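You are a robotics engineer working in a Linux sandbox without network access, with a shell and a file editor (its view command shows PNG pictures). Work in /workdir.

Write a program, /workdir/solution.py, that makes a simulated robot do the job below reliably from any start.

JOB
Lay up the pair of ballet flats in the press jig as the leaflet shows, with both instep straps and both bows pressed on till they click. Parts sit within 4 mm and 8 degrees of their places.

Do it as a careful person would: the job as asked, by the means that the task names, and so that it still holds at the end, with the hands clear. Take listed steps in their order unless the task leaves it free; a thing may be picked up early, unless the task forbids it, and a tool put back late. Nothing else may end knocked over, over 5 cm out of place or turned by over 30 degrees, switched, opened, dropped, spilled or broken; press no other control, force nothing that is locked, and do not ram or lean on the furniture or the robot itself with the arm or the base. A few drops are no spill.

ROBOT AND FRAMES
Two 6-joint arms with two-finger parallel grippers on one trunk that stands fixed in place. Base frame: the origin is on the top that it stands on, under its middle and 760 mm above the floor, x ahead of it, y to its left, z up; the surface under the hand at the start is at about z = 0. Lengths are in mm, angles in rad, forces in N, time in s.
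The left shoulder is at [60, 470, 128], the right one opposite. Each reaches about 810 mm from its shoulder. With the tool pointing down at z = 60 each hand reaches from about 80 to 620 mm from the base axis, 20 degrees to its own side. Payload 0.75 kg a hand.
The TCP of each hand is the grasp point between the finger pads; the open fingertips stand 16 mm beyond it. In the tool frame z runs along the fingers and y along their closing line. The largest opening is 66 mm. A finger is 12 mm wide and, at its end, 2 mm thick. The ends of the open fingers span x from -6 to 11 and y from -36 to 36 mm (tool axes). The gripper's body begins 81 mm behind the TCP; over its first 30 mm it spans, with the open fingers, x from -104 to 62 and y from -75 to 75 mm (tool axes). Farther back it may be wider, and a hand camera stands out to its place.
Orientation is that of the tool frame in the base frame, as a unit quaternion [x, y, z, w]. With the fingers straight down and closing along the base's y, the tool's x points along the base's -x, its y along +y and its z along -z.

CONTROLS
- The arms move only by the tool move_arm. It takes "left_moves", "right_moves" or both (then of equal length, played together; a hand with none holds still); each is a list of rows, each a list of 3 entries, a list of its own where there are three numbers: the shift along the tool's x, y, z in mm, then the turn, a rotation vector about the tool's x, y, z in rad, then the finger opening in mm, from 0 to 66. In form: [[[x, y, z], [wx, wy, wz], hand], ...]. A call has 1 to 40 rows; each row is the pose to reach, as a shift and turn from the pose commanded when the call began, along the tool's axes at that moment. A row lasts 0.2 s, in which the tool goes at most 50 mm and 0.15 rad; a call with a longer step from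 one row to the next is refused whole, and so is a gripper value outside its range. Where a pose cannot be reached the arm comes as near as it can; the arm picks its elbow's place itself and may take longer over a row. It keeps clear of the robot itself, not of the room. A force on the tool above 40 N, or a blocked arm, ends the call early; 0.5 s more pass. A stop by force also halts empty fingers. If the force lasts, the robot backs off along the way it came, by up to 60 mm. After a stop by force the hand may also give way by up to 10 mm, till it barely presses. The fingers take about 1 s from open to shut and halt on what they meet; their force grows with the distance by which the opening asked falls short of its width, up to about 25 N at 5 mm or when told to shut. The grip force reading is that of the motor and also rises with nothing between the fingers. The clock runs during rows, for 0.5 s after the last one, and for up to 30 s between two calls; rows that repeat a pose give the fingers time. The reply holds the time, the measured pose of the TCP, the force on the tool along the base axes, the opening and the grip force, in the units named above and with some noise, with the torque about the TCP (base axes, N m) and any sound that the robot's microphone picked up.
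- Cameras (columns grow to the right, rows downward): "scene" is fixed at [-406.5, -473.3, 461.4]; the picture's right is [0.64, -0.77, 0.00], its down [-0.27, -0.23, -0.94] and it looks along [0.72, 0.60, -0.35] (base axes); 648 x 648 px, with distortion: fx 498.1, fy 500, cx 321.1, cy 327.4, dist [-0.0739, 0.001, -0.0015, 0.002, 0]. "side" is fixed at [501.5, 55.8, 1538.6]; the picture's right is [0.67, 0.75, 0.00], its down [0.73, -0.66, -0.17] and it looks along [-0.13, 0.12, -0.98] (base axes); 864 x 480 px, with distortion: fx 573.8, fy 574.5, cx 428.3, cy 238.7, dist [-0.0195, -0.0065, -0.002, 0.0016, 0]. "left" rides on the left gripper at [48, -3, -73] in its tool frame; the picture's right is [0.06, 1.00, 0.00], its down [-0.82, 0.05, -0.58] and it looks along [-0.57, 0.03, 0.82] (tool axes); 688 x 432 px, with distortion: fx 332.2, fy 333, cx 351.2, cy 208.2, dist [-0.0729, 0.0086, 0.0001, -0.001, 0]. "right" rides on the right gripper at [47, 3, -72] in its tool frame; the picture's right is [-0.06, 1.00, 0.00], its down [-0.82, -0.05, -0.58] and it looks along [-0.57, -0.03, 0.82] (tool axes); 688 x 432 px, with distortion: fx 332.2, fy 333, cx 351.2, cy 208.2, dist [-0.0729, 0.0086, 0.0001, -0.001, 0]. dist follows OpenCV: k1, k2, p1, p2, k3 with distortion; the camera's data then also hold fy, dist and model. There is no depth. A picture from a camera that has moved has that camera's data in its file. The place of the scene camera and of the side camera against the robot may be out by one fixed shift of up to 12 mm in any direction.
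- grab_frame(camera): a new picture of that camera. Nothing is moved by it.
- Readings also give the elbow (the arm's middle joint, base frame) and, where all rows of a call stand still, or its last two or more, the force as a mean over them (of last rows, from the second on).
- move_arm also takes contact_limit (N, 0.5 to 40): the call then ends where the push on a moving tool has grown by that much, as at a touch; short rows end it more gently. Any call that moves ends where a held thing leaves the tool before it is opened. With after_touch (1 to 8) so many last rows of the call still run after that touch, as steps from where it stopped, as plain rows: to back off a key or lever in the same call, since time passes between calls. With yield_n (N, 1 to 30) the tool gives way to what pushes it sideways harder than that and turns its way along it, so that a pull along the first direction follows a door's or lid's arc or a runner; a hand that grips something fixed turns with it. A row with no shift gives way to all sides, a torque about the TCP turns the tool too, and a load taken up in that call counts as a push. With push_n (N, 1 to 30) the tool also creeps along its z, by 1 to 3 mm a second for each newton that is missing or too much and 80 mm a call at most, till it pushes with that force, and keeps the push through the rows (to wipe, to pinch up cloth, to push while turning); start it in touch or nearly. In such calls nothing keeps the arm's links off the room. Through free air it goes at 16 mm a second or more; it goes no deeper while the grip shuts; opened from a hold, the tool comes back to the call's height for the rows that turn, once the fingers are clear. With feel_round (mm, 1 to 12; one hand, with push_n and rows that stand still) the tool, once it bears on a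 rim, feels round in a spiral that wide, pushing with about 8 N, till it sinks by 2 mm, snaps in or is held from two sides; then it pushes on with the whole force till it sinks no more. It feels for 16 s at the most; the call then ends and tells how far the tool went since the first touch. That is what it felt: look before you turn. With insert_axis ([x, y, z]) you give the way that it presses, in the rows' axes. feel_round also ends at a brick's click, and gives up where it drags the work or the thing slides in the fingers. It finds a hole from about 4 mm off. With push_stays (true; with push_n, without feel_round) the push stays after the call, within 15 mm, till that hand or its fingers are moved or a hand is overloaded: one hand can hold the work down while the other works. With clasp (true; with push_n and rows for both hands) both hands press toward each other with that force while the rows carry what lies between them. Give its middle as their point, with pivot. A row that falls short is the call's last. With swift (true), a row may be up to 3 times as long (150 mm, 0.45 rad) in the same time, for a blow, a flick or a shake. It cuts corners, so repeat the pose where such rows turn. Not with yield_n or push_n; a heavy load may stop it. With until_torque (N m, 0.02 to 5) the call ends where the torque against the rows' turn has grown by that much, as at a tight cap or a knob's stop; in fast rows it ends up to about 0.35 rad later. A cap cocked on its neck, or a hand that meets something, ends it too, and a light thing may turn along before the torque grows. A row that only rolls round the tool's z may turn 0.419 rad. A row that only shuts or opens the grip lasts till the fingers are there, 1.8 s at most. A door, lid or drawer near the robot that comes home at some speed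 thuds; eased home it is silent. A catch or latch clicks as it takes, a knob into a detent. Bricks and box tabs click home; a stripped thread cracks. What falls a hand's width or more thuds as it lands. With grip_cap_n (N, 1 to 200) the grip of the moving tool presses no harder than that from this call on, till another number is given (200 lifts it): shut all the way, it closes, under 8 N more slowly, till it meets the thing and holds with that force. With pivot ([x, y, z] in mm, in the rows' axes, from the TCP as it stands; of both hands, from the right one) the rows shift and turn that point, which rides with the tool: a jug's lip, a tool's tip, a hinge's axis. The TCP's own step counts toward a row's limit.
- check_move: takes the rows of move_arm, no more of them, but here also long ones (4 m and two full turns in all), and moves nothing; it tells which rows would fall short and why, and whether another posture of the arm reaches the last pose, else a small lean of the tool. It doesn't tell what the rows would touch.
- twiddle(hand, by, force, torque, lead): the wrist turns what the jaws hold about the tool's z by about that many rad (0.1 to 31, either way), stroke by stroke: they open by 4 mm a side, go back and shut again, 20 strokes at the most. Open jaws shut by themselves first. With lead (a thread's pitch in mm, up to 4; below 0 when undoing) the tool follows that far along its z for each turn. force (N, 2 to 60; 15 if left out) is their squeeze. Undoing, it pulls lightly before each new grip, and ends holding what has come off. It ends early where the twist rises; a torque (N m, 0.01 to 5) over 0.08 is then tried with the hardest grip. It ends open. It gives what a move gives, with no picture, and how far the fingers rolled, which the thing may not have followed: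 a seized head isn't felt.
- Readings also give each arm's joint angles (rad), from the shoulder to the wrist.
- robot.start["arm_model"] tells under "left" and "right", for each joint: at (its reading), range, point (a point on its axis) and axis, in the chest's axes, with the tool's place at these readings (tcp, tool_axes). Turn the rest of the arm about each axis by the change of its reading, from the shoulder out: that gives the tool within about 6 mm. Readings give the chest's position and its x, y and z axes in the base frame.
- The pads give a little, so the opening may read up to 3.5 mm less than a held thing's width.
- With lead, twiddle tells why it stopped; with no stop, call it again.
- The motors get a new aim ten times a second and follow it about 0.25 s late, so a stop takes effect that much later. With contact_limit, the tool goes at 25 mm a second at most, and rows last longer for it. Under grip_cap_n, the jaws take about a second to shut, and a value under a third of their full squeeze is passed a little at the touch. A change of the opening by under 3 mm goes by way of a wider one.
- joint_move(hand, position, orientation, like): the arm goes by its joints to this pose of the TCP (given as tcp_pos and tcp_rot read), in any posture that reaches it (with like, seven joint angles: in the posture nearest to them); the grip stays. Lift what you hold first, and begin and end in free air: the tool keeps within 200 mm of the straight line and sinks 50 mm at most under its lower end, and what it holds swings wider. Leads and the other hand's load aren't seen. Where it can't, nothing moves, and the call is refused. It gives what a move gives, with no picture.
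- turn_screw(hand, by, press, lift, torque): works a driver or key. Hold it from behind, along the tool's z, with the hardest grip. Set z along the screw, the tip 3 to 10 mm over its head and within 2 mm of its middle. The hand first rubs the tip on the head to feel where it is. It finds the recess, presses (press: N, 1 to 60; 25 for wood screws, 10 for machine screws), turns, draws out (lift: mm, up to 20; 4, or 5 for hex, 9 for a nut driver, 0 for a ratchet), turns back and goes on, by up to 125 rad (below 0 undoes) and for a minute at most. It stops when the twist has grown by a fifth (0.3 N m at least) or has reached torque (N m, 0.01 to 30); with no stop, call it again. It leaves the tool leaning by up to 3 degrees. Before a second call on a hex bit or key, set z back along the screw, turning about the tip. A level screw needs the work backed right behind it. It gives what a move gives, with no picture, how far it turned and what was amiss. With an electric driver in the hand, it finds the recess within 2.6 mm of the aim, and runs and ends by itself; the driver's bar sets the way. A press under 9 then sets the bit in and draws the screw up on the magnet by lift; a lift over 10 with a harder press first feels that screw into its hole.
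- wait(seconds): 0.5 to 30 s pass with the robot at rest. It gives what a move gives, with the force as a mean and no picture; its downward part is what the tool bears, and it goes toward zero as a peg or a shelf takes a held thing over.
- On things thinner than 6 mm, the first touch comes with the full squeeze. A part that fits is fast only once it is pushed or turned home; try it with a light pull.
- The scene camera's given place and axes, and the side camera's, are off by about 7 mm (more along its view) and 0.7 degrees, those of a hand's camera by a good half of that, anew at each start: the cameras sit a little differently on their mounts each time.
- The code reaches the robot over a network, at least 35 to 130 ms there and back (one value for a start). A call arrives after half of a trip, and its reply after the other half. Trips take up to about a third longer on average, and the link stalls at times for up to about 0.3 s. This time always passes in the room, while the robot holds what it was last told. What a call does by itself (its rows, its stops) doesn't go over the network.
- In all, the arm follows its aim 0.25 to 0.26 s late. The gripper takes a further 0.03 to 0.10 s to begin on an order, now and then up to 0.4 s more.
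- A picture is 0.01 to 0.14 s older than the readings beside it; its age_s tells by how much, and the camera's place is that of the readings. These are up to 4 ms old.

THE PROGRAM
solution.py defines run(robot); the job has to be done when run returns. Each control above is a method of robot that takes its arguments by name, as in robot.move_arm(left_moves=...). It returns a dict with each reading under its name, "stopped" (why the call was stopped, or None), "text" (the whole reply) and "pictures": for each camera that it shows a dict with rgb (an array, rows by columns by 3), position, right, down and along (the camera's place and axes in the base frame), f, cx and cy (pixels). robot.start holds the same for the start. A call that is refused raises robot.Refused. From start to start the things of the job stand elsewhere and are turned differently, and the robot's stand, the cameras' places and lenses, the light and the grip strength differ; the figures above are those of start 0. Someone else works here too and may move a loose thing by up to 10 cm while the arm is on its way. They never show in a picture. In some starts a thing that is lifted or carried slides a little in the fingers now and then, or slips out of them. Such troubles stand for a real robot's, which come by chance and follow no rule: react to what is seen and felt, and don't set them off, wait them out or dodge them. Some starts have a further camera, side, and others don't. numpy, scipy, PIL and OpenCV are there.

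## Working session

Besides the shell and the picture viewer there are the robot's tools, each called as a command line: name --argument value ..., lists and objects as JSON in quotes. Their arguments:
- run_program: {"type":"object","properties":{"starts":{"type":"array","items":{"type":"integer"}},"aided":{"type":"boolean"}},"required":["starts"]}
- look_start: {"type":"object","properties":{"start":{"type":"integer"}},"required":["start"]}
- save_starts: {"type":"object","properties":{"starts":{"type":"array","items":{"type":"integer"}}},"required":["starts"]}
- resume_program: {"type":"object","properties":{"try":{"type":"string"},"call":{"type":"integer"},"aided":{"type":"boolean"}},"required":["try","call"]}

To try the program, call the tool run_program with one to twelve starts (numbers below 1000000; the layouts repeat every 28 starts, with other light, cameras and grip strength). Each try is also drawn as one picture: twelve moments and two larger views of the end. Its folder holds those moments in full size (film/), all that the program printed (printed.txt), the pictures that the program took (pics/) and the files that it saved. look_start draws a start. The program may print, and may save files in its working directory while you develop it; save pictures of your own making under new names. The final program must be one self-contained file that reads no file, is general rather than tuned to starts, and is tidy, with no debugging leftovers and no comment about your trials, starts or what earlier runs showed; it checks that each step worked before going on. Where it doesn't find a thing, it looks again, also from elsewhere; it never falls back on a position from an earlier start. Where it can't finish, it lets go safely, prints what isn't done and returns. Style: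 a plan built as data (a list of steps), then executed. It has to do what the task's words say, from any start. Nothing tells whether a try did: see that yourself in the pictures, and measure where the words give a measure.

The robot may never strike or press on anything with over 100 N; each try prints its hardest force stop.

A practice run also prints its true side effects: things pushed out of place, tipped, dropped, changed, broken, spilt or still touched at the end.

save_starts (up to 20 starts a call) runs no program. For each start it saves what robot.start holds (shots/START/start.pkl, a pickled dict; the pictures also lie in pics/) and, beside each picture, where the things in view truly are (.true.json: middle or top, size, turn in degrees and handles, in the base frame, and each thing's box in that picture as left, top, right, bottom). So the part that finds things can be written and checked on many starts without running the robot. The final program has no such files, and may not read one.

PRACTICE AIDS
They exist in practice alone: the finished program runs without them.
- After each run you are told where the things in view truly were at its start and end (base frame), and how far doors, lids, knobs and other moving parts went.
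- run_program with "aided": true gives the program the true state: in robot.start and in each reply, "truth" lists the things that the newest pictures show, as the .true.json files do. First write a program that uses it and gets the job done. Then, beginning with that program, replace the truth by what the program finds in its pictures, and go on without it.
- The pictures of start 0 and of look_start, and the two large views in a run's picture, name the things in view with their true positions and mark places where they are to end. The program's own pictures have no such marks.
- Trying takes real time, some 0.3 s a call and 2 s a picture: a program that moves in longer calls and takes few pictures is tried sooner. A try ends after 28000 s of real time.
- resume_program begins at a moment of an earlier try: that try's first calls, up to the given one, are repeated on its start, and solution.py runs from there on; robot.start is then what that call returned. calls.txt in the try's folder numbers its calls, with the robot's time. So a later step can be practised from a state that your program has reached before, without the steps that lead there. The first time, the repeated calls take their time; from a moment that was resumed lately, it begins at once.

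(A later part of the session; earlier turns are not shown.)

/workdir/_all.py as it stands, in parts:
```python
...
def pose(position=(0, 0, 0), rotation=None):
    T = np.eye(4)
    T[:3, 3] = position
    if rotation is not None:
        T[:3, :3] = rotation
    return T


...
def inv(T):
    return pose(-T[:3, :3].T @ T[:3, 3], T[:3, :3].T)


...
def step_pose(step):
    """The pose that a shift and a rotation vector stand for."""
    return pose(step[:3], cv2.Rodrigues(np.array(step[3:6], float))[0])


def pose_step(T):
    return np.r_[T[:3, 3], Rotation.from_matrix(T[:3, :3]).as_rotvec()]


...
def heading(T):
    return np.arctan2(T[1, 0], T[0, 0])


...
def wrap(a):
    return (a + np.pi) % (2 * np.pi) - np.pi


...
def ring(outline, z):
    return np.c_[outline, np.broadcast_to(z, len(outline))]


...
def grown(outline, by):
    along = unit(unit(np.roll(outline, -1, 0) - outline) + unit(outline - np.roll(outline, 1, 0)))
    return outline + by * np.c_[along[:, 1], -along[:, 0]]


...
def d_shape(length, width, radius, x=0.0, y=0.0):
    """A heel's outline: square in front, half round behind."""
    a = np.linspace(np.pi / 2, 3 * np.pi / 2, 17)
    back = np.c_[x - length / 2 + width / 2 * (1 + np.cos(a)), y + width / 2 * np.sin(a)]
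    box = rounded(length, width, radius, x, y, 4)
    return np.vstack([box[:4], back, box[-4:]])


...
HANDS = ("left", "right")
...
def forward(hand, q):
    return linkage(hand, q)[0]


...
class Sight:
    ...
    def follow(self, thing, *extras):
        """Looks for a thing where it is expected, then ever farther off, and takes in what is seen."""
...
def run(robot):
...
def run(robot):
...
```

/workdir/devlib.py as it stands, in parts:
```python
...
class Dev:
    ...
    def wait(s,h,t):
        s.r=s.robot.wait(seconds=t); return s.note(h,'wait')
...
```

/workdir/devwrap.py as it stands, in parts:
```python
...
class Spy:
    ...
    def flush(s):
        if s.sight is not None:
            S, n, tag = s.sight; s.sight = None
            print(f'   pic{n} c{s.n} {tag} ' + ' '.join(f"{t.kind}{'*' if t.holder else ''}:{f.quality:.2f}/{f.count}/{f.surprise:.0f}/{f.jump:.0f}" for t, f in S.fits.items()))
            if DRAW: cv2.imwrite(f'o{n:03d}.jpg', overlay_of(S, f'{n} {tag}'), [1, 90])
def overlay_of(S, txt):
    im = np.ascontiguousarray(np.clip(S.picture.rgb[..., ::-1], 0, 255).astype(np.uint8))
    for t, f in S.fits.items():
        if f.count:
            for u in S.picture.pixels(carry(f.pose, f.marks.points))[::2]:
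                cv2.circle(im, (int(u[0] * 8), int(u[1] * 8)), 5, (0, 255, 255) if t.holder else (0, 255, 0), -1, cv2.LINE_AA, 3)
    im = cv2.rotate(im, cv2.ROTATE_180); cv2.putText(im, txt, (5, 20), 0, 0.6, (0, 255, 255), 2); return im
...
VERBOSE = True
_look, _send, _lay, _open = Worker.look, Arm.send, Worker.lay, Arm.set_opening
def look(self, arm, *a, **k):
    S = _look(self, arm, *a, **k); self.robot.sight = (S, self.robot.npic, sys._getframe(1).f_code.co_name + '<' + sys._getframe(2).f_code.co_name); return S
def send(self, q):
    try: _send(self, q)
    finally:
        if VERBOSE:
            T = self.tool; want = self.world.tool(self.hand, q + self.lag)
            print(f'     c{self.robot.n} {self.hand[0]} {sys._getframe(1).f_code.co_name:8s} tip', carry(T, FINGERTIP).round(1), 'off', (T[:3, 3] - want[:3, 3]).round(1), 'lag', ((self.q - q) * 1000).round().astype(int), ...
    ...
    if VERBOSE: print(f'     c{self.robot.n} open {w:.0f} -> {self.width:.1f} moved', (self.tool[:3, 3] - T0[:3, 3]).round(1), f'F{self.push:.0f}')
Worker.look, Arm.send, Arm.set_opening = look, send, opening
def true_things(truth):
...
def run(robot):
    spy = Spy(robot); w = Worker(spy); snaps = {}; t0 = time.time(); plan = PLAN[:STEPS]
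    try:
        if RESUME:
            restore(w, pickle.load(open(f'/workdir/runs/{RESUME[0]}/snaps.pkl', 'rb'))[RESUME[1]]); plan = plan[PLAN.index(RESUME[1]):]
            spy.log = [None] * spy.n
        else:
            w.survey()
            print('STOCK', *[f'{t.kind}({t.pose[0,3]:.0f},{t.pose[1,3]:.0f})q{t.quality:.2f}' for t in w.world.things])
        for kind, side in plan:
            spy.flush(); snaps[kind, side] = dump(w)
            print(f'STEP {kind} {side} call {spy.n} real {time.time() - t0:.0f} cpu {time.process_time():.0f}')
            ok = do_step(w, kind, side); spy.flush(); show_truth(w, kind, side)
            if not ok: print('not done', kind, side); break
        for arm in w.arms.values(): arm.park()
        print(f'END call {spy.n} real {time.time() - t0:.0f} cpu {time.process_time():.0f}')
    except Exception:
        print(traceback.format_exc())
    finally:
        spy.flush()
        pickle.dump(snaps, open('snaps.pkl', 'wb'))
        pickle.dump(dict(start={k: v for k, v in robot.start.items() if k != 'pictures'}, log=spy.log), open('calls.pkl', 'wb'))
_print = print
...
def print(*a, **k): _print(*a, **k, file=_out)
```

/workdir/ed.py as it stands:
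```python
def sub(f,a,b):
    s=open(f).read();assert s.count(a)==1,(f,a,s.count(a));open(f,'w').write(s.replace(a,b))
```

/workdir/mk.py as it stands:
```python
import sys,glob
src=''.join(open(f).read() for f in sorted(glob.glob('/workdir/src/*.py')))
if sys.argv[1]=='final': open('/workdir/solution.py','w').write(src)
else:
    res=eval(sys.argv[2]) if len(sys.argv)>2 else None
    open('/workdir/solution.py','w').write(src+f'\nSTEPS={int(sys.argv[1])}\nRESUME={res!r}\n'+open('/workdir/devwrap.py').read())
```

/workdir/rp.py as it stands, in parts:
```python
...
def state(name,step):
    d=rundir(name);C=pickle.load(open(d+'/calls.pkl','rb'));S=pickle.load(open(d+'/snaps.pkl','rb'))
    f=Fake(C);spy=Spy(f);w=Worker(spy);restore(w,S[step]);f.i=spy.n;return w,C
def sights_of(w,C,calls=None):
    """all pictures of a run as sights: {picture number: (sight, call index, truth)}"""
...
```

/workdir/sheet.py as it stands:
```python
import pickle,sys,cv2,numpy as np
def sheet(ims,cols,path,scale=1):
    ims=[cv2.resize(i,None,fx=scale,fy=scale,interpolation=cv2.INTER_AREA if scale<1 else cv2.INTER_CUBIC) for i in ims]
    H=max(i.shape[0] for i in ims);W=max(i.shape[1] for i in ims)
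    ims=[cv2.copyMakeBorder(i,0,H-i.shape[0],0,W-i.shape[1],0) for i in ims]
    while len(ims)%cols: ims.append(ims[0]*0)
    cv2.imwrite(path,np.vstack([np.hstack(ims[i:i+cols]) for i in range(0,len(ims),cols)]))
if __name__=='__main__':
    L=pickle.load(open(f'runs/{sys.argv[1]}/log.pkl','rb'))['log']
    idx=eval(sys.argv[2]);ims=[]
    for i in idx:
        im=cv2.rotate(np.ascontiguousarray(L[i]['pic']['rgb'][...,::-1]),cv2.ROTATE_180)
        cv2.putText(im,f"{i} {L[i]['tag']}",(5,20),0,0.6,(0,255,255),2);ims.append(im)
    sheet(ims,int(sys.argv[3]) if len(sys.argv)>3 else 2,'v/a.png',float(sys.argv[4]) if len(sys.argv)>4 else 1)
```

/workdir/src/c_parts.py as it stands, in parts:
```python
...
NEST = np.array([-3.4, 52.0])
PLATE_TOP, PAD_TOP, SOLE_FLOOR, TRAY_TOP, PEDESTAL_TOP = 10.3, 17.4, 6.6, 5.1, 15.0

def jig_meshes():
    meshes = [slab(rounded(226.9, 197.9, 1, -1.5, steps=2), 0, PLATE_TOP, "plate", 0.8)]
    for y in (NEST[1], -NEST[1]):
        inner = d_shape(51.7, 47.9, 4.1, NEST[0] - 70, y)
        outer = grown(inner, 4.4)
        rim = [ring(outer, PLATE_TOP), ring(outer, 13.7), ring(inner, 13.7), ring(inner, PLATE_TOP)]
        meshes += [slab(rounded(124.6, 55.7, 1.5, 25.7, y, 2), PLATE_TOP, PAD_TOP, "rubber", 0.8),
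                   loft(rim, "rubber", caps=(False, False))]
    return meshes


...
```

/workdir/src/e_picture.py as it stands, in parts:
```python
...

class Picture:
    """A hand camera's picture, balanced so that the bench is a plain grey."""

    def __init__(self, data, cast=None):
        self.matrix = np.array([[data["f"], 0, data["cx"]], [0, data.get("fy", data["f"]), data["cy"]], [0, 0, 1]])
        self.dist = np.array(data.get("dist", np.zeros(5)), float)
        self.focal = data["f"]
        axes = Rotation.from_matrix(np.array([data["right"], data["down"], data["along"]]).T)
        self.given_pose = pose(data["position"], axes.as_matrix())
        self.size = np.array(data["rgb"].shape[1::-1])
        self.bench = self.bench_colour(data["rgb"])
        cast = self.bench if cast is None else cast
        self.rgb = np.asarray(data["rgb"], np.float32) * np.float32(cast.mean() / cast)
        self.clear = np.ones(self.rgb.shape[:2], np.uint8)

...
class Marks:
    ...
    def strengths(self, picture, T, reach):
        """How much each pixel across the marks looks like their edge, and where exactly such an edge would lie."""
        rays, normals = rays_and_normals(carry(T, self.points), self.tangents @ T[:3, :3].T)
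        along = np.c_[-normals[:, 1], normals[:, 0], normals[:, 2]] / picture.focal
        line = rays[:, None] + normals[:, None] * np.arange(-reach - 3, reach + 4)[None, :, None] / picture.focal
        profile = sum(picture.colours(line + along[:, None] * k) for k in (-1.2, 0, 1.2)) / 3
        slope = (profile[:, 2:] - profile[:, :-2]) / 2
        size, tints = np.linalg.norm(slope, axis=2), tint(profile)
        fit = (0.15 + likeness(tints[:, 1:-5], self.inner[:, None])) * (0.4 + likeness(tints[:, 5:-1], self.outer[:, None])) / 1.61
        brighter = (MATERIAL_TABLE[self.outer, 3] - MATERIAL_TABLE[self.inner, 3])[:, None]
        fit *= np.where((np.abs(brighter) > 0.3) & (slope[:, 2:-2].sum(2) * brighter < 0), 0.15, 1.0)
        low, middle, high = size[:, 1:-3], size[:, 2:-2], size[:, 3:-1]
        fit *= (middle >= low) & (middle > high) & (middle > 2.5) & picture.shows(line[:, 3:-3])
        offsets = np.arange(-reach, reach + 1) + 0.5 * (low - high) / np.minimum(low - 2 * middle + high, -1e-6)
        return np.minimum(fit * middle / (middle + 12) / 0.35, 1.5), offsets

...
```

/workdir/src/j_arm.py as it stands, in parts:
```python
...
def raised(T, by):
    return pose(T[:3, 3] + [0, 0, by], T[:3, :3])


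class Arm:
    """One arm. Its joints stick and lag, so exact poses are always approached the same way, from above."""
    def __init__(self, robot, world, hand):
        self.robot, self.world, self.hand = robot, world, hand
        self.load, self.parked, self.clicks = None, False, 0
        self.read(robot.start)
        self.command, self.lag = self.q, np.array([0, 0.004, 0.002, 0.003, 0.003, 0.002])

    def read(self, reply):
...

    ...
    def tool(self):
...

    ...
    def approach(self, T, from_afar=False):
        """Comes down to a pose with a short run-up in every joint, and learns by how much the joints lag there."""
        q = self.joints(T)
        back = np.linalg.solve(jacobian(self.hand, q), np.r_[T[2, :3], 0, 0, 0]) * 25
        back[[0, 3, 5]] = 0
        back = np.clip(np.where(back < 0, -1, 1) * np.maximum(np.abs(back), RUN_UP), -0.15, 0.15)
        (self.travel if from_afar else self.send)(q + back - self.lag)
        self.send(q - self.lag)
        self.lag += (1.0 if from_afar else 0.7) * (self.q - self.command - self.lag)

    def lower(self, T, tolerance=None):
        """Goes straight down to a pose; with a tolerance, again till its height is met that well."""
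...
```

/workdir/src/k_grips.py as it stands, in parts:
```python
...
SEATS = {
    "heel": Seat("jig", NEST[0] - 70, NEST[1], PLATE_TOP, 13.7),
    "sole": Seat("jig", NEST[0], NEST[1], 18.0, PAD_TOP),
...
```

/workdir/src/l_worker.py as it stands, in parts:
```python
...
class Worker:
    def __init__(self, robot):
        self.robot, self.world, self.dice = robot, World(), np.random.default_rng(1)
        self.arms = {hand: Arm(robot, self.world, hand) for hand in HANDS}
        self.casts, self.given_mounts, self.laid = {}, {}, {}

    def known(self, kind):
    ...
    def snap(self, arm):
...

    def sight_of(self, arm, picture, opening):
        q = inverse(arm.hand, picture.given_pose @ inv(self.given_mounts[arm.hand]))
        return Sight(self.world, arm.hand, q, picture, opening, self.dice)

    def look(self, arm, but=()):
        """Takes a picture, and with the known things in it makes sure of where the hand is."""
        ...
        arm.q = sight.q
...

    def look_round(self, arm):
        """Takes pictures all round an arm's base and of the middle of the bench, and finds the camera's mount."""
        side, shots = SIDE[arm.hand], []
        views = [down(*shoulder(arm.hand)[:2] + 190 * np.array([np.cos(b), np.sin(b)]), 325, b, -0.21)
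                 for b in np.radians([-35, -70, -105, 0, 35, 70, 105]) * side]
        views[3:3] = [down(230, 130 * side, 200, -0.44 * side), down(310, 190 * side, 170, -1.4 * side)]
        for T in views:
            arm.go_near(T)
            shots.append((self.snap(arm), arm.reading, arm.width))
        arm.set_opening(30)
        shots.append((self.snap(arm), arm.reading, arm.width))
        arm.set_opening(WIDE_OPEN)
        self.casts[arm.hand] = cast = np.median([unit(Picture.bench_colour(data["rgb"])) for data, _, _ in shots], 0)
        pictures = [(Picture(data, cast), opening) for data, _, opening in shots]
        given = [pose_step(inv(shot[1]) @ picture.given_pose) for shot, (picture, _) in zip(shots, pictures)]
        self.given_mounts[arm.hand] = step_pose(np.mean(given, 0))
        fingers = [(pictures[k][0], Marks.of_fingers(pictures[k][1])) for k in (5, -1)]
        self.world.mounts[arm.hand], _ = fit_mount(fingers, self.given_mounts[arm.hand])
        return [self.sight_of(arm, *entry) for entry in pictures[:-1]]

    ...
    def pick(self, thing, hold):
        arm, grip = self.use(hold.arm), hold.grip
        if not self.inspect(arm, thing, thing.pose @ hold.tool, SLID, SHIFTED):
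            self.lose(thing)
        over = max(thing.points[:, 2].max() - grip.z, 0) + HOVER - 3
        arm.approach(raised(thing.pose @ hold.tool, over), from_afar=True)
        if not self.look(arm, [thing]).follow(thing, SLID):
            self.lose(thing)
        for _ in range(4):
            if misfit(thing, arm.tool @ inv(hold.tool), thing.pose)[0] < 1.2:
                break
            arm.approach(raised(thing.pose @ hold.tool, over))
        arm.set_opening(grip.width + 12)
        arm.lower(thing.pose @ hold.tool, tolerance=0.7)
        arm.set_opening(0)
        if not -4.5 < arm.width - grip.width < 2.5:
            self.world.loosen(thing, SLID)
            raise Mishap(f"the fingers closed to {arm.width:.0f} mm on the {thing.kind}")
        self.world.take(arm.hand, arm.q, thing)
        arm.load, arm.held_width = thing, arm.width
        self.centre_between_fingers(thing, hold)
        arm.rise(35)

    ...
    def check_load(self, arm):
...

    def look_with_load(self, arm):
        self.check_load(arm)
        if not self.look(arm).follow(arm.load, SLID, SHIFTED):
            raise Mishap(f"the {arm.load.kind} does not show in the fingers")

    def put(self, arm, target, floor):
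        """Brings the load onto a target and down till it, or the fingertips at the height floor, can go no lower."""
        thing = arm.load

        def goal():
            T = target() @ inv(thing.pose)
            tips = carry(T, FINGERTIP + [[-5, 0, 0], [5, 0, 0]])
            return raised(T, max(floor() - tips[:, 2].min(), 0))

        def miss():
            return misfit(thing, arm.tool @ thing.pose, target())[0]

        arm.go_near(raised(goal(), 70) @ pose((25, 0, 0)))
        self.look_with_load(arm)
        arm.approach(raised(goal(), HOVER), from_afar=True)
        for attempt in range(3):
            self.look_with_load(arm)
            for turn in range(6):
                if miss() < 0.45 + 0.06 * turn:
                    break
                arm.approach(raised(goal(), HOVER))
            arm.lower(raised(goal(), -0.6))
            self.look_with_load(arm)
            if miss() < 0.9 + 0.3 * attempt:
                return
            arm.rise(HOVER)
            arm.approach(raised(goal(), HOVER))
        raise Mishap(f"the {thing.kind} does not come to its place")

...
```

View /workdir/v/a.png

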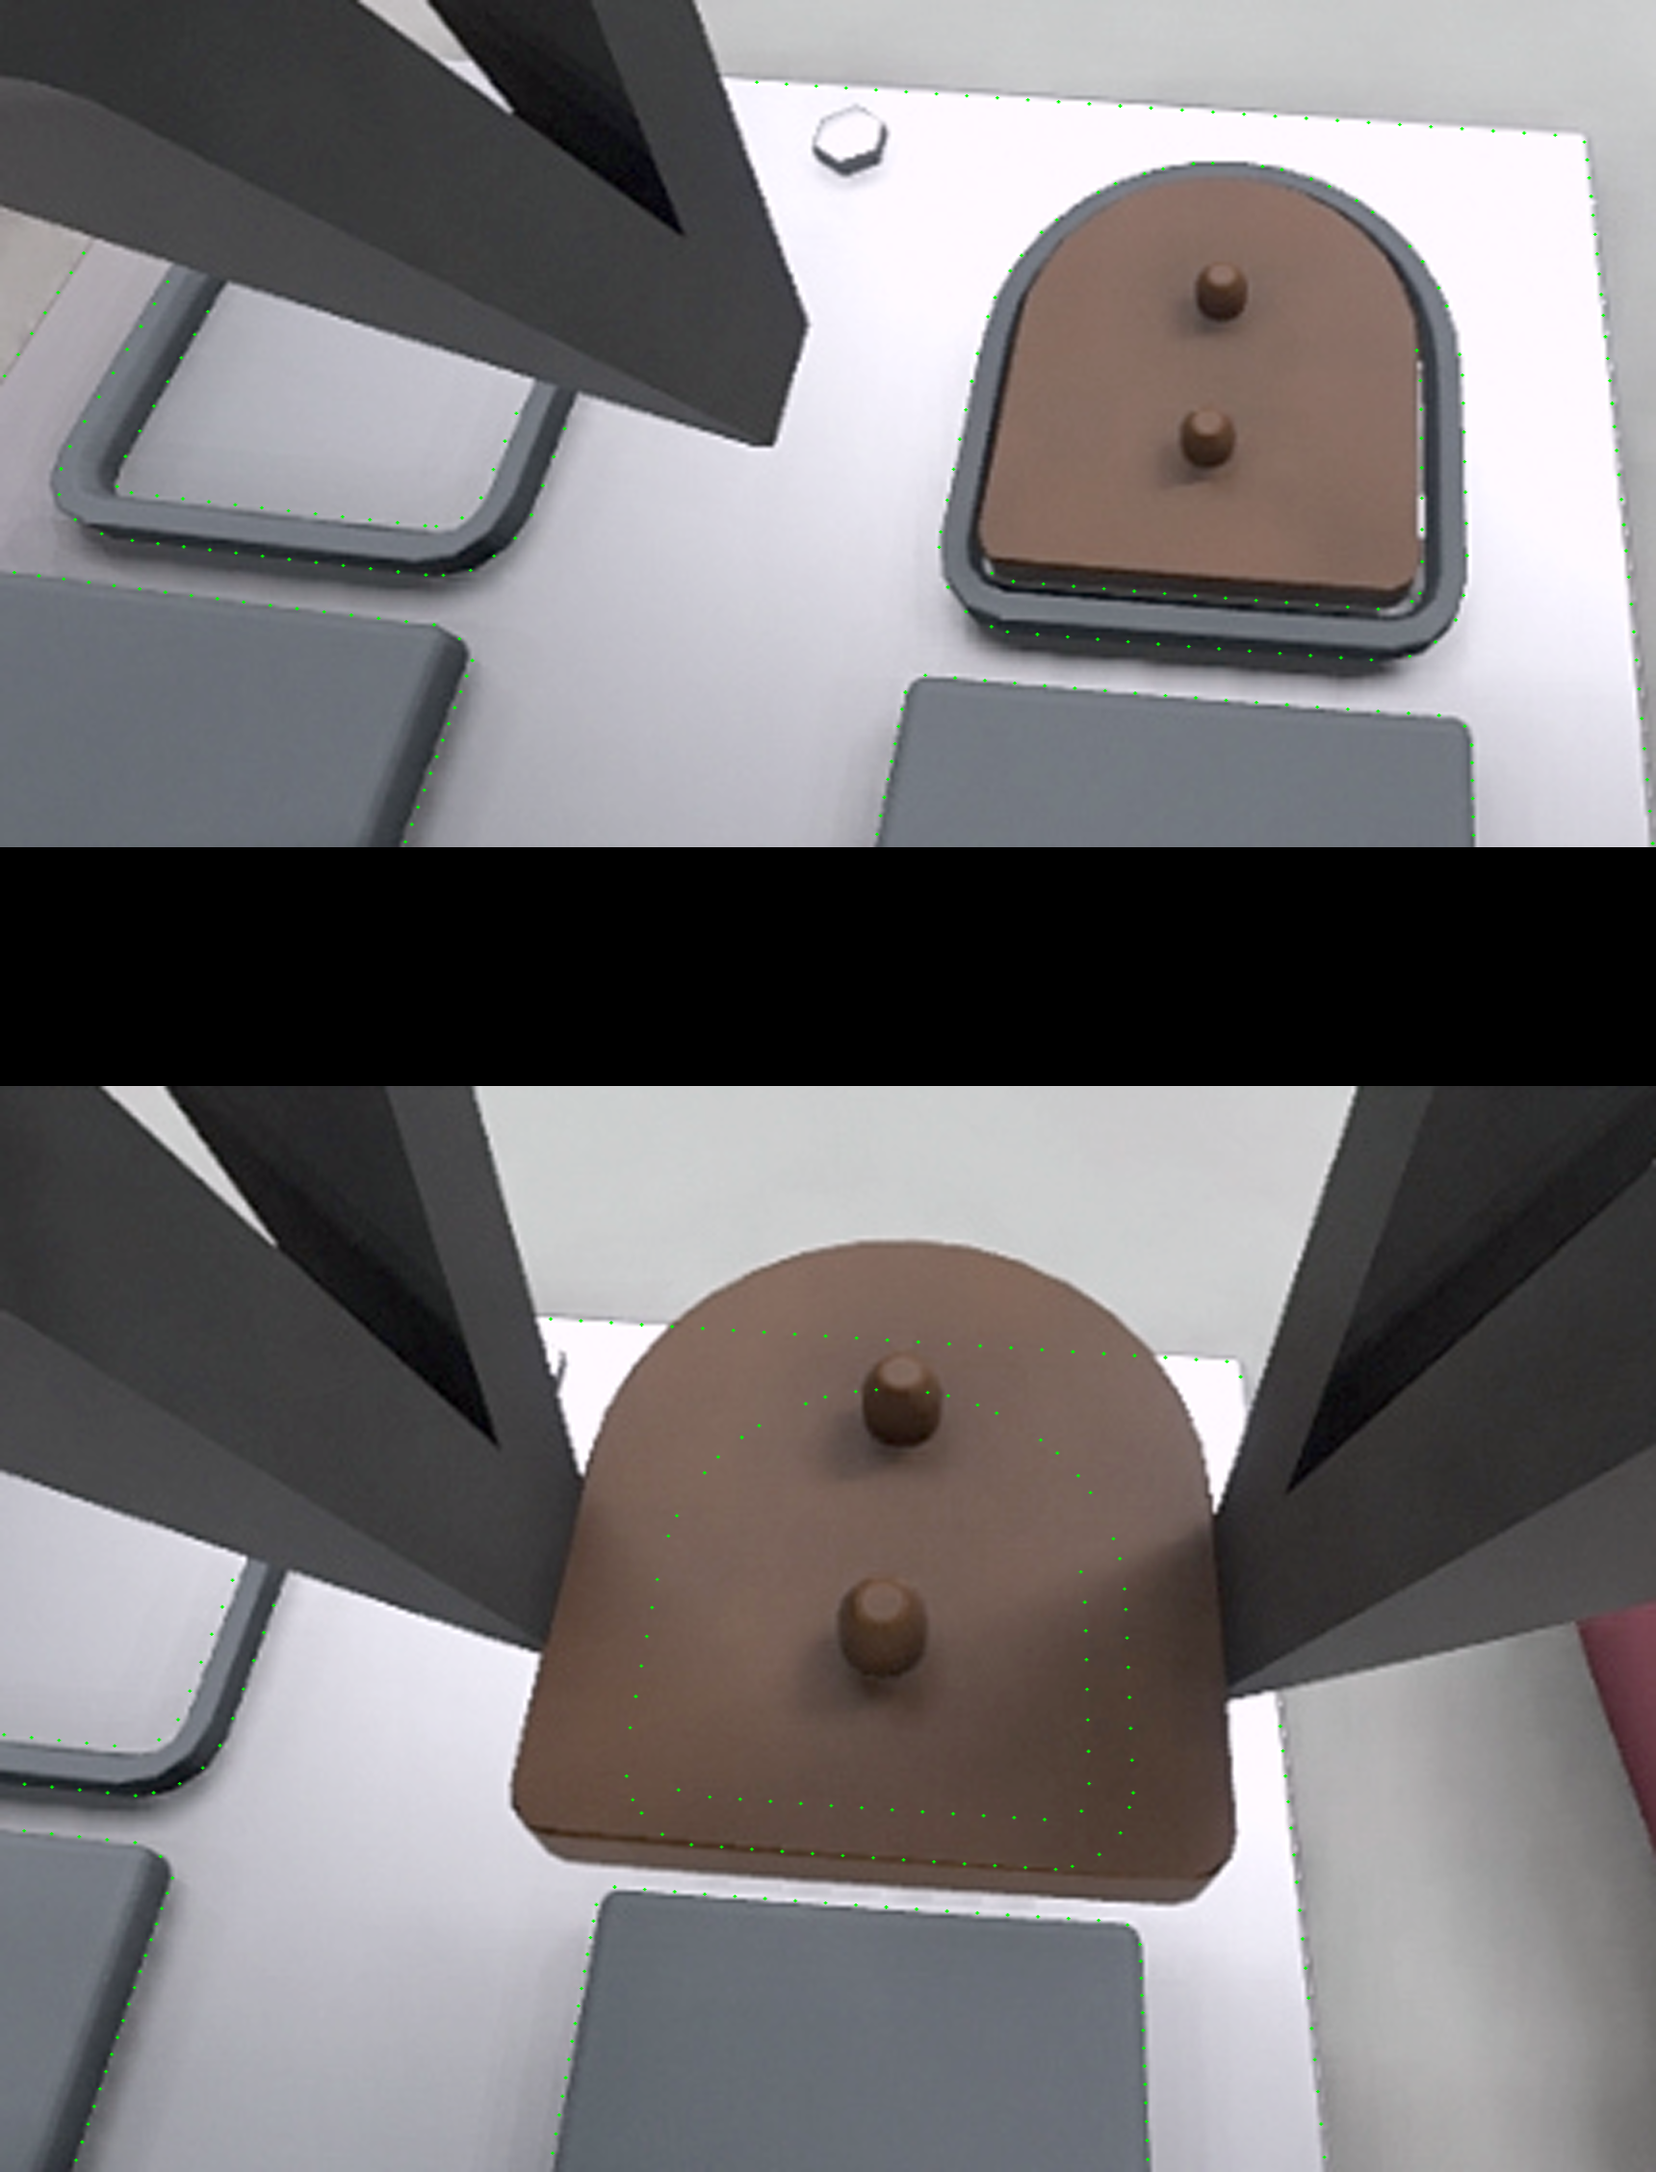

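```bash
cd /workdir; cat > t9.py <<'E'
from rp import *
A=[];B=[];P=[]
for run in('010_start34','010_start28'):
    w,C=state(run,('heel',1));SS=sights_of(w,C)
    for n,S in SS.items():
        r=C['log'][S.call-2][2];h=S.hand
        qj=np.delete(r[h+'_joint angles'],2);T=pose(r[h+'_tcp_pos'],Rotation.from_quat(r[h+'_tcp_rot']).as_matrix())
        Tp=forward(h,S.q);Tj=forward(h,qj)
        d=lambda X:np.r_[X[:3,3]-Tp[:3,3],1000*Rotation.from_matrix(X[:3,:3]@Tp[:3,:3].T).as_rotvec()]
        A.append(d(T));B.append(d(Tj));P.append(1000*(qj-S.q))
        if n>20 and run[-1]=='4': print(n,h,A[-1],B[-1],P[-1])
for X in(A,B,P): print(np.mean(X,0),np.std(X,0))
print(C['log'][-1][2].keys())
E
python3 t9.py
```

```text
21 left [ 0.47  1.   -0.03 -1.66 -0.15 -0.16] [ 0.76  0.72  0.02 -2.66 -1.81 -0.25] [-2.43 -1.67  2.77  0.94 -4.28 -2.69]
22 left [ 0.92  0.51  0.28 -1.58 -2.2   0.24] [ 0.71  0.34 -0.24 -2.62 -1.41 -0.66] [-1.92 -0.35  1.4   1.18 -3.92 -2.85]
23 left [ 0.26  0.81 -0.05 -2.4  -2.04 -0.46] [-0.06  1.   -0.39 -0.02 -0.97 -2.02] [-0.41 -3.13  6.59 -1.06 -4.01 -1.95]
24 left [ 0.66  0.88  0.27 -1.54 -1.    1.14] [ 0.83  0.81  0.23 -1.08 -2.31 -0.67] [-1.6  -2.75  3.9  -1.94 -3.12 -1.33]
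25 left [ 0.79  0.8  -0.21 -1.29 -2.62  0.8 ] [ 0.79  0.78 -0.69 -1.41 -1.33 -1.32] [-1.95 -1.27  4.8  -0.91 -5.47 -2.62]
26 left [ 0.51  1.33 -0.78 -0.31 -0.64  1.72] [ 0.83  1.6  -1.13 -0.28 -1.77 -0.1 ] [-2.44 -3.02  9.03 -1.73 -7.15 -1.63]
27 right [ 0.27 -0.82 -0.   -0.67  0.89 -0.83] [ 0.34 -0.7   0.09 -0.71  0.47 -0.12] [-3.67 -1.58  0.64  0.2   1.63 -3.7 ]
28 right [ 0.18 -1.06 -0.06 -1.59  1.6  -0.07] [ 0.36 -0.74  0.03 -1.35  0.14 -0.28] [-2.84 -1.18  0.86 -0.36  1.55 -2.39]
29 right [ 0.25 -0.34 -0.01  0.1  -1.33  0.34] [-0.36 -0.04  0.29  0.17 -0.22  3.72] [ 0.8  -1.09  0.71 -0.18  0.02 -2.87]
30 right [ 0.2  -0.28  0.34  0.36 -0.69 -1.91] [ 0.49 -0.62  0.03 -1.61  0.73 -2.22] [-1.52 -0.   -0.09  0.04  1.89  0.63]
31 right [ 0.32 -0.1   0.31 -1.06  0.34 -1.37] [ 0.34 -0.18  0.31 -0.37  0.21  1.41] [-0.82 -0.3  -0.61  0.03  1.26 -2.28]
32 right [ 0.37 -0.16 -0.02  0.63 -0.02 -1.66] [ 0.66 -0.29  0.08 -0.28  0.02 -0.29] [-1.53 -0.   -0.26 -0.12  0.48 -1.22]
33 right [ 0.12 -0.07  0.53  0.71  0.94 -0.86] [-0.18  0.08  0.04  0.71  1.05  0.1 ] [-0.12 -0.21  0.18  1.36 -0.21 -0.76]
34 right [ 0.56 -0.21 -0.03  0.02 -1.72  0.77] [ 0.6  -0.02  0.48  1.62 -1.2   0.46] [-1.02 -1.08  0.05 -0.6  -0.99 -1.25]
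35 right [ 0.13 -0.52 -0.11 -1.08  0.06 -3.11] [-0.34 -0.65 -0.11 -2.05  0.8   0.24] [ 0.17 -1.12  2.04 -0.06  1.28 -0.13]
36 right [ 0.   -0.98  0.15 -2.27  0.12 -0.51] [-0.4  -0.87  0.24 -1.93  0.27  1.15] [ 0.1  -2.39  3.08 -0.84  1.04 -1.05]
37 right [-0.92 -0.37 -0.01  0.72  0.71  1.23] [-0.87 -0.31  0.36 -0.93 -0.47  2.83] [ 1.73 -2.17  2.59 -0.79  0.26 -1.16]
[ 0.1  -0.18  0.01 -0.73 -0.36 -0.12] [0.44 0.59 0.19 0.89 0.97 1.  ]
[ 0.11 -0.19  0.01 -1.08 -0.16 -0.02] [0.5  0.62 0.3  1.17 0.99 1.19]
[-0.11 -0.22  0.45  0.28 -0.02 -0.75] [2.03 1.59 2.1  1.09 1.85 2.01]
dict_keys(['stopped', 'text', 'clock', 'left_tcp_pos', 'left_tcp_rot', 'left_wrist_force', 'left_moment', 'left_gripper_width', 'left_gripper_force', 'left_joint angles', 'left_elbow', 'right_tcp_pos', 'right_tcp_rot', 'right_wrist_force', 'right_moment', 'right_gripper_width', 'right_gripper_force', 'right_joint angles', 'right_elbow', 'chest position', 'chest axes', 'truth', 'pictures'])
```

```bash
cd /workdir; cat > t9.py <<'E'
from rp import *
w,C=state('010_start34',('heel',1))
for h,rng in(('right',range(0,26)),('left',range(74,100))):
  print(h,'start',C['start'][h+'_tcp_pos'])
  P=[]
  for i in rng:
    nm,kw,r=C['log'][i]
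    if nm=='grab_frame': continue
    print(i+1,nm,kw.get('hand'),r['clock'],r[h+'_tcp_pos'],r[h+'_tcp_rot'],r[h+'_wrist_force'])
print({k:v for k,v in C['log'][49][2].items() if k not in('pictures','truth')},{k:v for k,v in C['log'][49][2]['pictures']['left'].items() if k!='rgb'})
E
python3 t9.py
```

```text
right start [351.5, -224.4, 237.6]
1 joint_move left 1.1 [351.5, -224.3, 237.6] [-0.002, 1.0, -0.005, -0.005] [3.2, 2.3, 2.7]
2 joint_move left 3.4 [351.5, -224.3, 237.4] [-0.002, 1.0, -0.005, -0.005] [1.7, 2.6, 2.6]
3 joint_move right 4.4 [350.5, -225.0, 295.1] [-0.002, 1.0, -0.011, -0.011] [-7.0, -6.2, -6.9]
4 joint_move right 6.0 [261.9, -469.8, 298.2] [0.0, 1.0, -0.001, -0.009] [5.0, 0.4, 5.6]
5 joint_move left 7.4 [261.5, -469.8, 297.7] [0.0, 1.0, -0.001, -0.007] [4.9, 0.3, 6.2]
7 joint_move left 8.9 [261.3, -469.9, 297.4] [0.0, 1.0, -0.001, -0.007] [4.7, 1.0, 5.4]
9 joint_move left 10.5 [261.2, -469.9, 297.3] [0.0, 1.0, -0.001, -0.007] [4.9, 0.4, 4.8]
11 joint_move left 12.1 [261.1, -470.0, 297.1] [0.0, 1.0, -0.001, -0.007] [4.1, 0.9, 4.4]
13 joint_move left 13.9 [261.0, -470.0, 297.0] [0.0, 1.0, -0.001, -0.007] [4.3, 0.6, 3.8]
15 joint_move left 15.7 [261.0, -470.0, 296.9] [0.0, 1.0, -0.001, -0.007] [2.8, 0.8, 2.0]
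17 joint_move left 17.2 [260.9, -470.1, 296.8] [0.0, 1.0, -0.001, -0.007] [2.9, 0.8, 3.0]
19 joint_move left 18.7 [260.8, -470.1, 296.8] [0.0, 1.0, -0.001, -0.007] [2.6, 0.3, 2.9]
21 joint_move left 20.3 [260.8, -470.1, 296.7] [0.0, 1.0, -0.001, -0.007] [3.8, 0.8, 1.0]
23 move_arm None 21.6 [260.7, -470.2, 296.7] [0.0, 1.0, -0.001, -0.007] [3.1, 0.4, 2.6]
25 move_arm None 22.8 [260.7, -470.2, 296.7] [0.0, 1.0, -0.001, -0.007] [2.7, 0.4, 1.1]
26 joint_move left 25.8 [260.6, -470.2, 296.6] [0.0, 1.0, -0.001, -0.007] [2.1, 0.7, 1.3]
left start [284.1, 52.9, 269.9]
75 joint_move left 93.1 [261.4, 469.5, 300.3] [0.0, 1.0, 0.026, -0.004] [5.0, -0.9, 3.5]
76 joint_move right 95.2 [260.6, 469.9, 299.7] [-0.001, 1.0, 0.026, -0.004] [5.3, -0.6, 3.6]
78 joint_move right 96.2 [260.5, 469.9, 299.6] [-0.001, 1.0, 0.026, -0.004] [3.8, -1.3, 3.0]
79 joint_move right 97.1 [260.4, 470.0, 299.5] [-0.001, 1.0, 0.026, -0.004] [4.4, -1.0, 3.0]
81 joint_move right 98.2 [260.3, 470.0, 299.4] [-0.001, 1.0, 0.026, -0.004] [3.5, -1.2, 2.2]
82 joint_move right 99.1 [260.2, 470.0, 299.4] [-0.001, 1.0, 0.026, -0.004] [3.9, -0.2, 2.2]
83 move_arm None 100.3 [260.1, 470.1, 299.3] [-0.001, 1.0, 0.026, -0.005] [4.6, -0.2, 1.6]
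84 joint_move right 101.1 [260.1, 470.0, 299.4] [-0.001, 1.0, 0.026, -0.005] [3.9, -0.9, 2.0]
85 move_arm None 102.6 [260.0, 470.0, 299.4] [-0.001, 1.0, 0.026, -0.005] [2.5, -0.5, 1.5]
86 joint_move right 103.6 [259.9, 470.0, 299.3] [-0.001, 1.0, 0.026, -0.005] [2.9, -0.9, 1.7]
87 joint_move right 105.6 [259.8, 470.1, 299.3] [-0.002, 1.0, 0.026, -0.005] [2.5, -0.3, 1.4]
89 joint_move right 106.6 [259.7, 470.1, 299.3] [-0.002, 1.0, 0.026, -0.005] [2.5, -1.1, 1.4]
90 joint_move right 107.4 [259.7, 470.2, 299.3] [-0.002, 1.0, 0.026, -0.005] [3.2, -0.2, 1.1]
92 joint_move right 108.5 [259.6, 470.2, 299.2] [-0.002, 1.0, 0.026, -0.005] [3.5, -0.4, 1.5]
93 joint_move right 109.4 [259.6, 470.2, 299.2] [-0.002, 1.0, 0.026, -0.005] [2.0, 0.3, 0.7]
94 joint_move right 110.2 [259.4, 470.4, 299.0] [-0.002, 1.0, 0.026, -0.005] [2.9, 0.2, 0.4]
96 move_arm None 111.3 [259.4, 470.4, 299.0] [-0.002, 1.0, 0.026, -0.005] [1.1, -0.9, 1.0]
97 joint_move right 112.2 [259.3, 470.5, 299.0] [-0.002, 1.0, 0.026, -0.005] [2.5, -0.9, 0.3]
98 move_arm None 113.2 [259.3, 470.5, 299.0] [-0.002, 1.0, 0.026, -0.005] [1.9, -1.4, 1.2]
99 joint_move right 114.1 [259.3, 470.5, 299.0] [-0.002, 1.0, 0.026, -0.005] [2.0, 0.0, 0.0]
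{'stopped': None, 'text': 'taken', 'taken': ''} {'position': array([515.5, 162.5, 144. ]), 'right': array([-0.2 , -0.98, -0.06]), 'down': array([-0.8 ,  0.13,  0.58]), 'along': array([-0.56,  0.16, -0.81]), 'f': 332.2, 'cx': 351.2, 'cy': 208.2, 'fy': 333.0, 'dist': array([-0.07,  0.01,  0.  , -0.  ,  0.  ]), 'model': 'radial', 'age_s': 0.017}
```

```bash
cd /workdir; python3 - <<'E'
from ed import sub
sub('src/c_parts.py','''        inner = d_shape(51.7, 47.9, 4.1, NEST[0] - 70, y)
        outer = grown(inner, 4.4)
        rim = [ring(outer, PLATE_TOP), ring(outer, 13.7), ring(inner, 13.7), ring(inner, PLATE_TOP)]
''','''        inner = d_shape(51.8, 47.8, 4.1, NEST[0] - 70, y)
        rim = [ring(grown(inner, by), z) for by, z in ((4.3, PLATE_TOP), (4.3, RIM_TOP), (1.6, RIM_TOP), (0, PLATE_TOP))]
''')
sub('src/c_parts.py','PLATE_TOP, PAD_TOP, SOLE_FLOOR, TRAY_TOP, PEDESTAL_TOP = 10.3, 17.4,','PLATE_TOP, RIM_TOP, PAD_TOP, SOLE_FLOOR, TRAY_TOP, PEDESTAL_TOP = 10.1, 15.0, 17.6,')
sub('src/k_grips.py','PLATE_TOP, 13.7)','PLATE_TOP, RIM_TOP + 0.5)')
sub('src/e_picture.py','np.abs(brighter) > 0.3)','np.abs(brighter) > 0.33)')
sub('src/l_worker.py','''        given = [pose_step(inv(shot[1]) @ picture.given_pose) for shot, (picture, _) in zip(shots, pictures)]
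        self.given_mounts[arm.hand] = step_pose(np.mean(given, 0))
''','')
sub('src/l_worker.py','''        self.casts, self.given_mounts, self.laid = {}, {}, {}
''','''        self.casts, self.laid = {}, {}
''')
s=open('src/l_worker.py').read()
s=s.replace('self.given_mounts[arm.hand]','arm.given_mount').replace('self.snap(arm), arm.reading, arm.width','self.snap(arm), arm.width').replace('for data, _, _ in shots','for data, _ in shots').replace('for data, _, opening in shots','for data, opening in shots')
s=s.replace('''            self.look_with_load(arm)
            if miss() < 0.9 + 0.3 * attempt:''','''            self.check_load(arm)
            self.look(arm).follow(thing)
            if miss() < 1.2 + 0.3 * attempt:''')
s=s.replace("arm.lower(thing.pose @ hold.tool, tolerance=0.7)","arm.lower(raised(thing.pose @ hold.tool, 0.8), tolerance=0.7)").replace("arm.lower(raised(goal(), -0.6))","arm.lower(goal())")
open('src/l_worker.py','w').write(s)
sub('src/j_arm.py','''        self.command, self.lag = self.q,''','''        self.given_mount = inv(self.reading) @ given_pose(robot.start["pictures"][hand])
        self.command, self.lag = self.q,''')
sub('src/j_arm.py','''        self.send(q - self.lag)
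        self.lag +=''','''        self.send(q - self.lag)
        self.read(self.robot.wait(seconds=0.8))
        self.lag +=''')
sub('src/e_picture.py','''        axes = Rotation.from_matrix(np.array([data["right"], data["down"], data["along"]]).T)
        self.given_pose = pose(data["position"], axes.as_matrix())
''','''        self.given_pose = given_pose(data)
''')
sub('src/e_picture.py','''class Picture:''','''def given_pose(data):
    axes = Rotation.from_matrix(np.array([data["right"], data["down"], data["along"]]).T)
    return pose(data["position"], axes.as_matrix())


class Picture:''')
s=open('devwrap.py').read()
s=s.replace("start={k: v for k, v in robot.start.items() if k != 'pictures'}","start=dict(robot.start, pictures={h: dict(robot.start['pictures'][h], rgb=None) for h in HANDS if h in robot.start['pictures']})")
s=s.replace("""{t.kind}{'*' if t.holder else ''}:""","""{t.kind}{'*' if t is S.load else ''}:""").replace("if t.holder else (0, 255, 0)","if t is S.load else (0, 255, 0)").replace("S = _look(self, arm, *a, **k);","S = _look(self, arm, *a, **k); S.load = arm.load;")
s=s.replace("        if VERBOSE:\n            T = self.tool;","        if VERBOSE and sys._getframe(1).f_code.co_name in ('lower', 'press_home', 'nudge'):\n            T = self.tool;")
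s=s.replace("Worker.look, Arm.send, Arm.set_opening = look, send, opening","""_appr = Arm.approach
def approach(self, T, *a, **k):
    _appr(self, T, *a, **k)
    if VERBOSE: print(f'     c{self.robot.n} approach off', (self.tool[:3, 3] - T[:3, 3]).round(1), 'yaw %.1f' % (1000 * wrap(heading(self.tool) - heading(T))), 'lag', (self.lag * 1000).round().astype(int))
Worker.look, Arm.send, Arm.set_opening, Arm.approach = look, send, opening, approach""")
open('devwrap.py','w').write(s)
E
python3 mk.py 18
```

```text
(no output)
```

run_program --starts '[34,37,32]' --aided true

```text
start 34: the program ran to its end; ended at 345 s after 378 calls; force stops 0; side effects: none; picture: runs/011_start34/film.png
truly, at the start (base frame, mm): low heel middle [447.0, 181.0, 7.0], turned -105.0 degrees; left cup sole middle [300.0, 252.0, 7.0], turned -92.0 degrees; steel shank middle [375.0, 431.0, 17.0], turned -86.0 degrees; forefoot cushion middle [302.0, 426.0, 17.0], turned -86.0 degrees; left insole middle [316.0, 347.0, 17.0], turned -86.0 degrees; gel heel pad middle [241.0, 421.0, 18.0], turned -86.0 degrees; left pink upper middle [303.0, 167.0, 22.0], turned -89.0 degrees; low heel middle [134.0, -308.0, 7.0], turned 0.0 degrees; right cup sole middle [300.0, -253.0, 7.0], turned -89.0 degrees; steel shank middle [256.0, -441.0, 17.0], turned -83.0 degrees; forefoot cushion middle [329.0, -432.0, 17.0], turned -83.0 degrees; right insole middle [301.0, -355.0, 17.0], turned -83.0 degrees; gel heel pad middle [390.0, -425.0, 18.0], turned -83.0 degrees; right pink upper middle [250.0, -155.0, 22.0], turned -94.0 degrees; instep strap middle [38.0, 323.0, 15.0], turned -157.0 degrees; white bow middle [487.0, 290.0, 5.0], turned -108.0 degrees
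truly, at the end (base frame, mm): low heel middle [227.0, 129.0, 24.0], turned 142.0 degrees; left cup sole middle [300.0, 252.0, 7.0], turned -92.0 degrees; steel shank middle [375.0, 431.0, 17.0], turned -86.0 degrees; forefoot cushion middle [302.0, 426.0, 17.0], turned -86.0 degrees; left insole middle [316.0, 347.0, 17.0], turned -86.0 degrees; gel heel pad middle [241.0, 421.0, 18.0], turned -86.0 degrees; left pink upper middle [303.0, 169.0, 22.0], turned -90.0 degrees; low heel middle [248.0, 52.0, 17.0], turned -90.0 degrees; right cup sole middle [300.0, -253.0, 7.0], turned -89.0 degrees; steel shank middle [256.0, -441.0, 17.0], turned -83.0 degrees; forefoot cushion middle [329.0, -432.0, 17.0], turned -83.0 degrees; right insole middle [301.0, -355.0, 17.0], turned -83.0 degrees; gel heel pad middle [390.0, -425.0, 18.0], turned -83.0 degrees; right pink upper middle [250.0, -155.0, 22.0], turned -94.0 degrees; instep strap middle [38.0, 323.0, 15.0], turned -157.0 degrees; white bow middle [487.0, 290.0, 5.0], turned -108.0 degrees

start 37: the program ran to its end; ended at 162 s after 140 calls; force stops 0; side effects: none; picture: runs/011_start37/film.png
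truly, at the start (base frame, mm): low heel middle [530.0, 352.0, 7.0], turned 96.0 degrees; left cup sole middle [201.0, 350.0, 7.0], turned -71.0 degrees; steel shank middle [372.0, 563.0, 17.0], turned -85.0 degrees; forefoot cushion middle [299.0, 557.0, 17.0], turned -85.0 degrees; left insole middle [314.0, 478.0, 17.0], turned -85.0 degrees; gel heel pad middle [237.0, 552.0, 18.0], turned -85.0 degrees; left pink upper middle [137.0, 87.0, 22.0], turned -169.0 degrees; low heel middle [561.0, -205.0, 7.0], turned -149.0 degrees; right cup sole middle [302.0, -164.0, 7.0], turned -103.0 degrees; steel shank middle [259.0, -350.0, 17.0], turned -93.0 degrees; forefoot cushion middle [331.0, -354.0, 17.0], turned -93.0 degrees; right insole middle [318.0, -273.0, 17.0], turned -93.0 degrees; gel heel pad middle [393.0, -358.0, 18.0], turned -93.0 degrees; right pink upper middle [340.0, -52.0, 22.0], turned -88.0 degrees; instep strap middle [326.0, 258.0, 15.0], turned 176.0 degrees; white bow middle [588.0, 439.0, 5.0], turned -87.0 degrees
truly, at the end (base frame, mm): low heel middle [65.0, 251.0, 7.0], turned -179.0 degrees; left cup sole middle [201.0, 350.0, 7.0], turned -71.0 degrees; steel shank middle [372.0, 563.0, 17.0], turned -85.0 degrees; forefoot cushion middle [299.0, 557.0, 17.0], turned -85.0 degrees; left insole middle [314.0, 478.0, 17.0], turned -85.0 degrees; gel heel pad middle [237.0, 552.0, 18.0], turned -85.0 degrees; left pink upper middle [137.0, 87.0, 22.0], turned -169.0 degrees; low heel middle [561.0, -205.0, 7.0], turned -149.0 degrees; right cup sole middle [302.0, -164.0, 7.0], turned -103.0 degrees; steel shank middle [259.0, -350.0, 17.0], turned -93.0 degrees; forefoot cushion middle [331.0, -354.0, 17.0], turned -93.0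 degrees; right insole middle [318.0, -273.0, 17.0], turned -93.0 degrees; gel heel pad middle [393.0, -358.0, 18.0], turned -93.0 degrees; right pink upper middle [340.0, -52.0, 22.0], turned -88.0 degrees; instep strap middle [326.0, 258.0, 15.0], turned 176.0 degrees; white bow middle [588.0, 439.0, 5.0], turned -87.0 degrees

start 32: the program ran to its end; ended at 378 s after 346 calls; force stops 0; side effects: none; picture: runs/011_start32/film.png
truly, at the start (base frame, mm): low heel middle [322.0, 163.0, 7.0], turned 146.0 degrees; left cup sole middle [300.0, 254.0, 7.0], turned -88.0 degrees; steel shank middle [360.0, 430.0, 17.0], turned -90.0 degrees; forefoot cushion middle [287.0, 430.0, 17.0], turned -90.0 degrees; left insole middle [295.0, 350.0, 17.0], turned -90.0 degrees; gel heel pad middle [225.0, 430.0, 18.0], turned -90.0 degrees; left pink upper middle [142.0, 47.0, 22.0], turned -152.0 degrees; low heel middle [541.0, -336.0, 7.0], turned -38.0 degrees; right cup sole middle [205.0, -252.0, 7.0], turned -91.0 degrees; steel shank middle [241.0, -447.0, 17.0], turned -92.0 degrees; forefoot cushion middle [314.0, -450.0, 17.0], turned -92.0 degrees; right insole middle [299.0, -370.0, 17.0], turned -92.0 degrees; gel heel pad middle [376.0, -452.0, 18.0], turned -92.0 degrees; right pink upper middle [305.0, -164.0, 22.0], turned -94.0 degrees; instep strap middle [537.0, 453.0, 15.0], turned -65.0 degrees; white bow middle [537.0, 374.0, 5.0], turned -69.0 degrees
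truly, at the end (base frame, mm): low heel middle [248.0, 52.0, 17.0], turned -90.0 degrees; left cup sole middle [319.0, 52.0, 25.0], turned -90.0 degrees; steel shank middle [300.0, 52.0, 23.0], turned -90.0 degrees; forefoot cushion middle [287.0, 459.0, 5.0], turned 93.0 degrees; left insole middle [296.0, 339.0, 17.0], turned -89.0 degrees; gel heel pad middle [225.0, 418.0, 18.0], turned -89.0 degrees; left pink upper middle [142.0, 47.0, 22.0], turned -152.0 degrees; low heel middle [248.0, -52.0, 17.0], turned -90.0 degrees; right cup sole middle [319.0, -52.0, 25.0], turned -90.0 degrees; steel shank middle [300.0, -52.0, 23.0], turned -90.0 degrees; forefoot cushion middle [314.0, -450.0, 17.0], turned -92.0 degrees; right insole middle [299.0, -370.0, 17.0], turned -92.0 degrees; gel heel pad middle [376.0, -452.0, 18.0], turned -92.0 degrees; right pink upper middle [305.0, -164.0, 22.0], turned -94.0 degrees; instep strap middle [537.0, 453.0, 15.0], turned -65.0 degrees; white bow middle [537.0, 374.0, 5.0], turned -69.0 degrees
```

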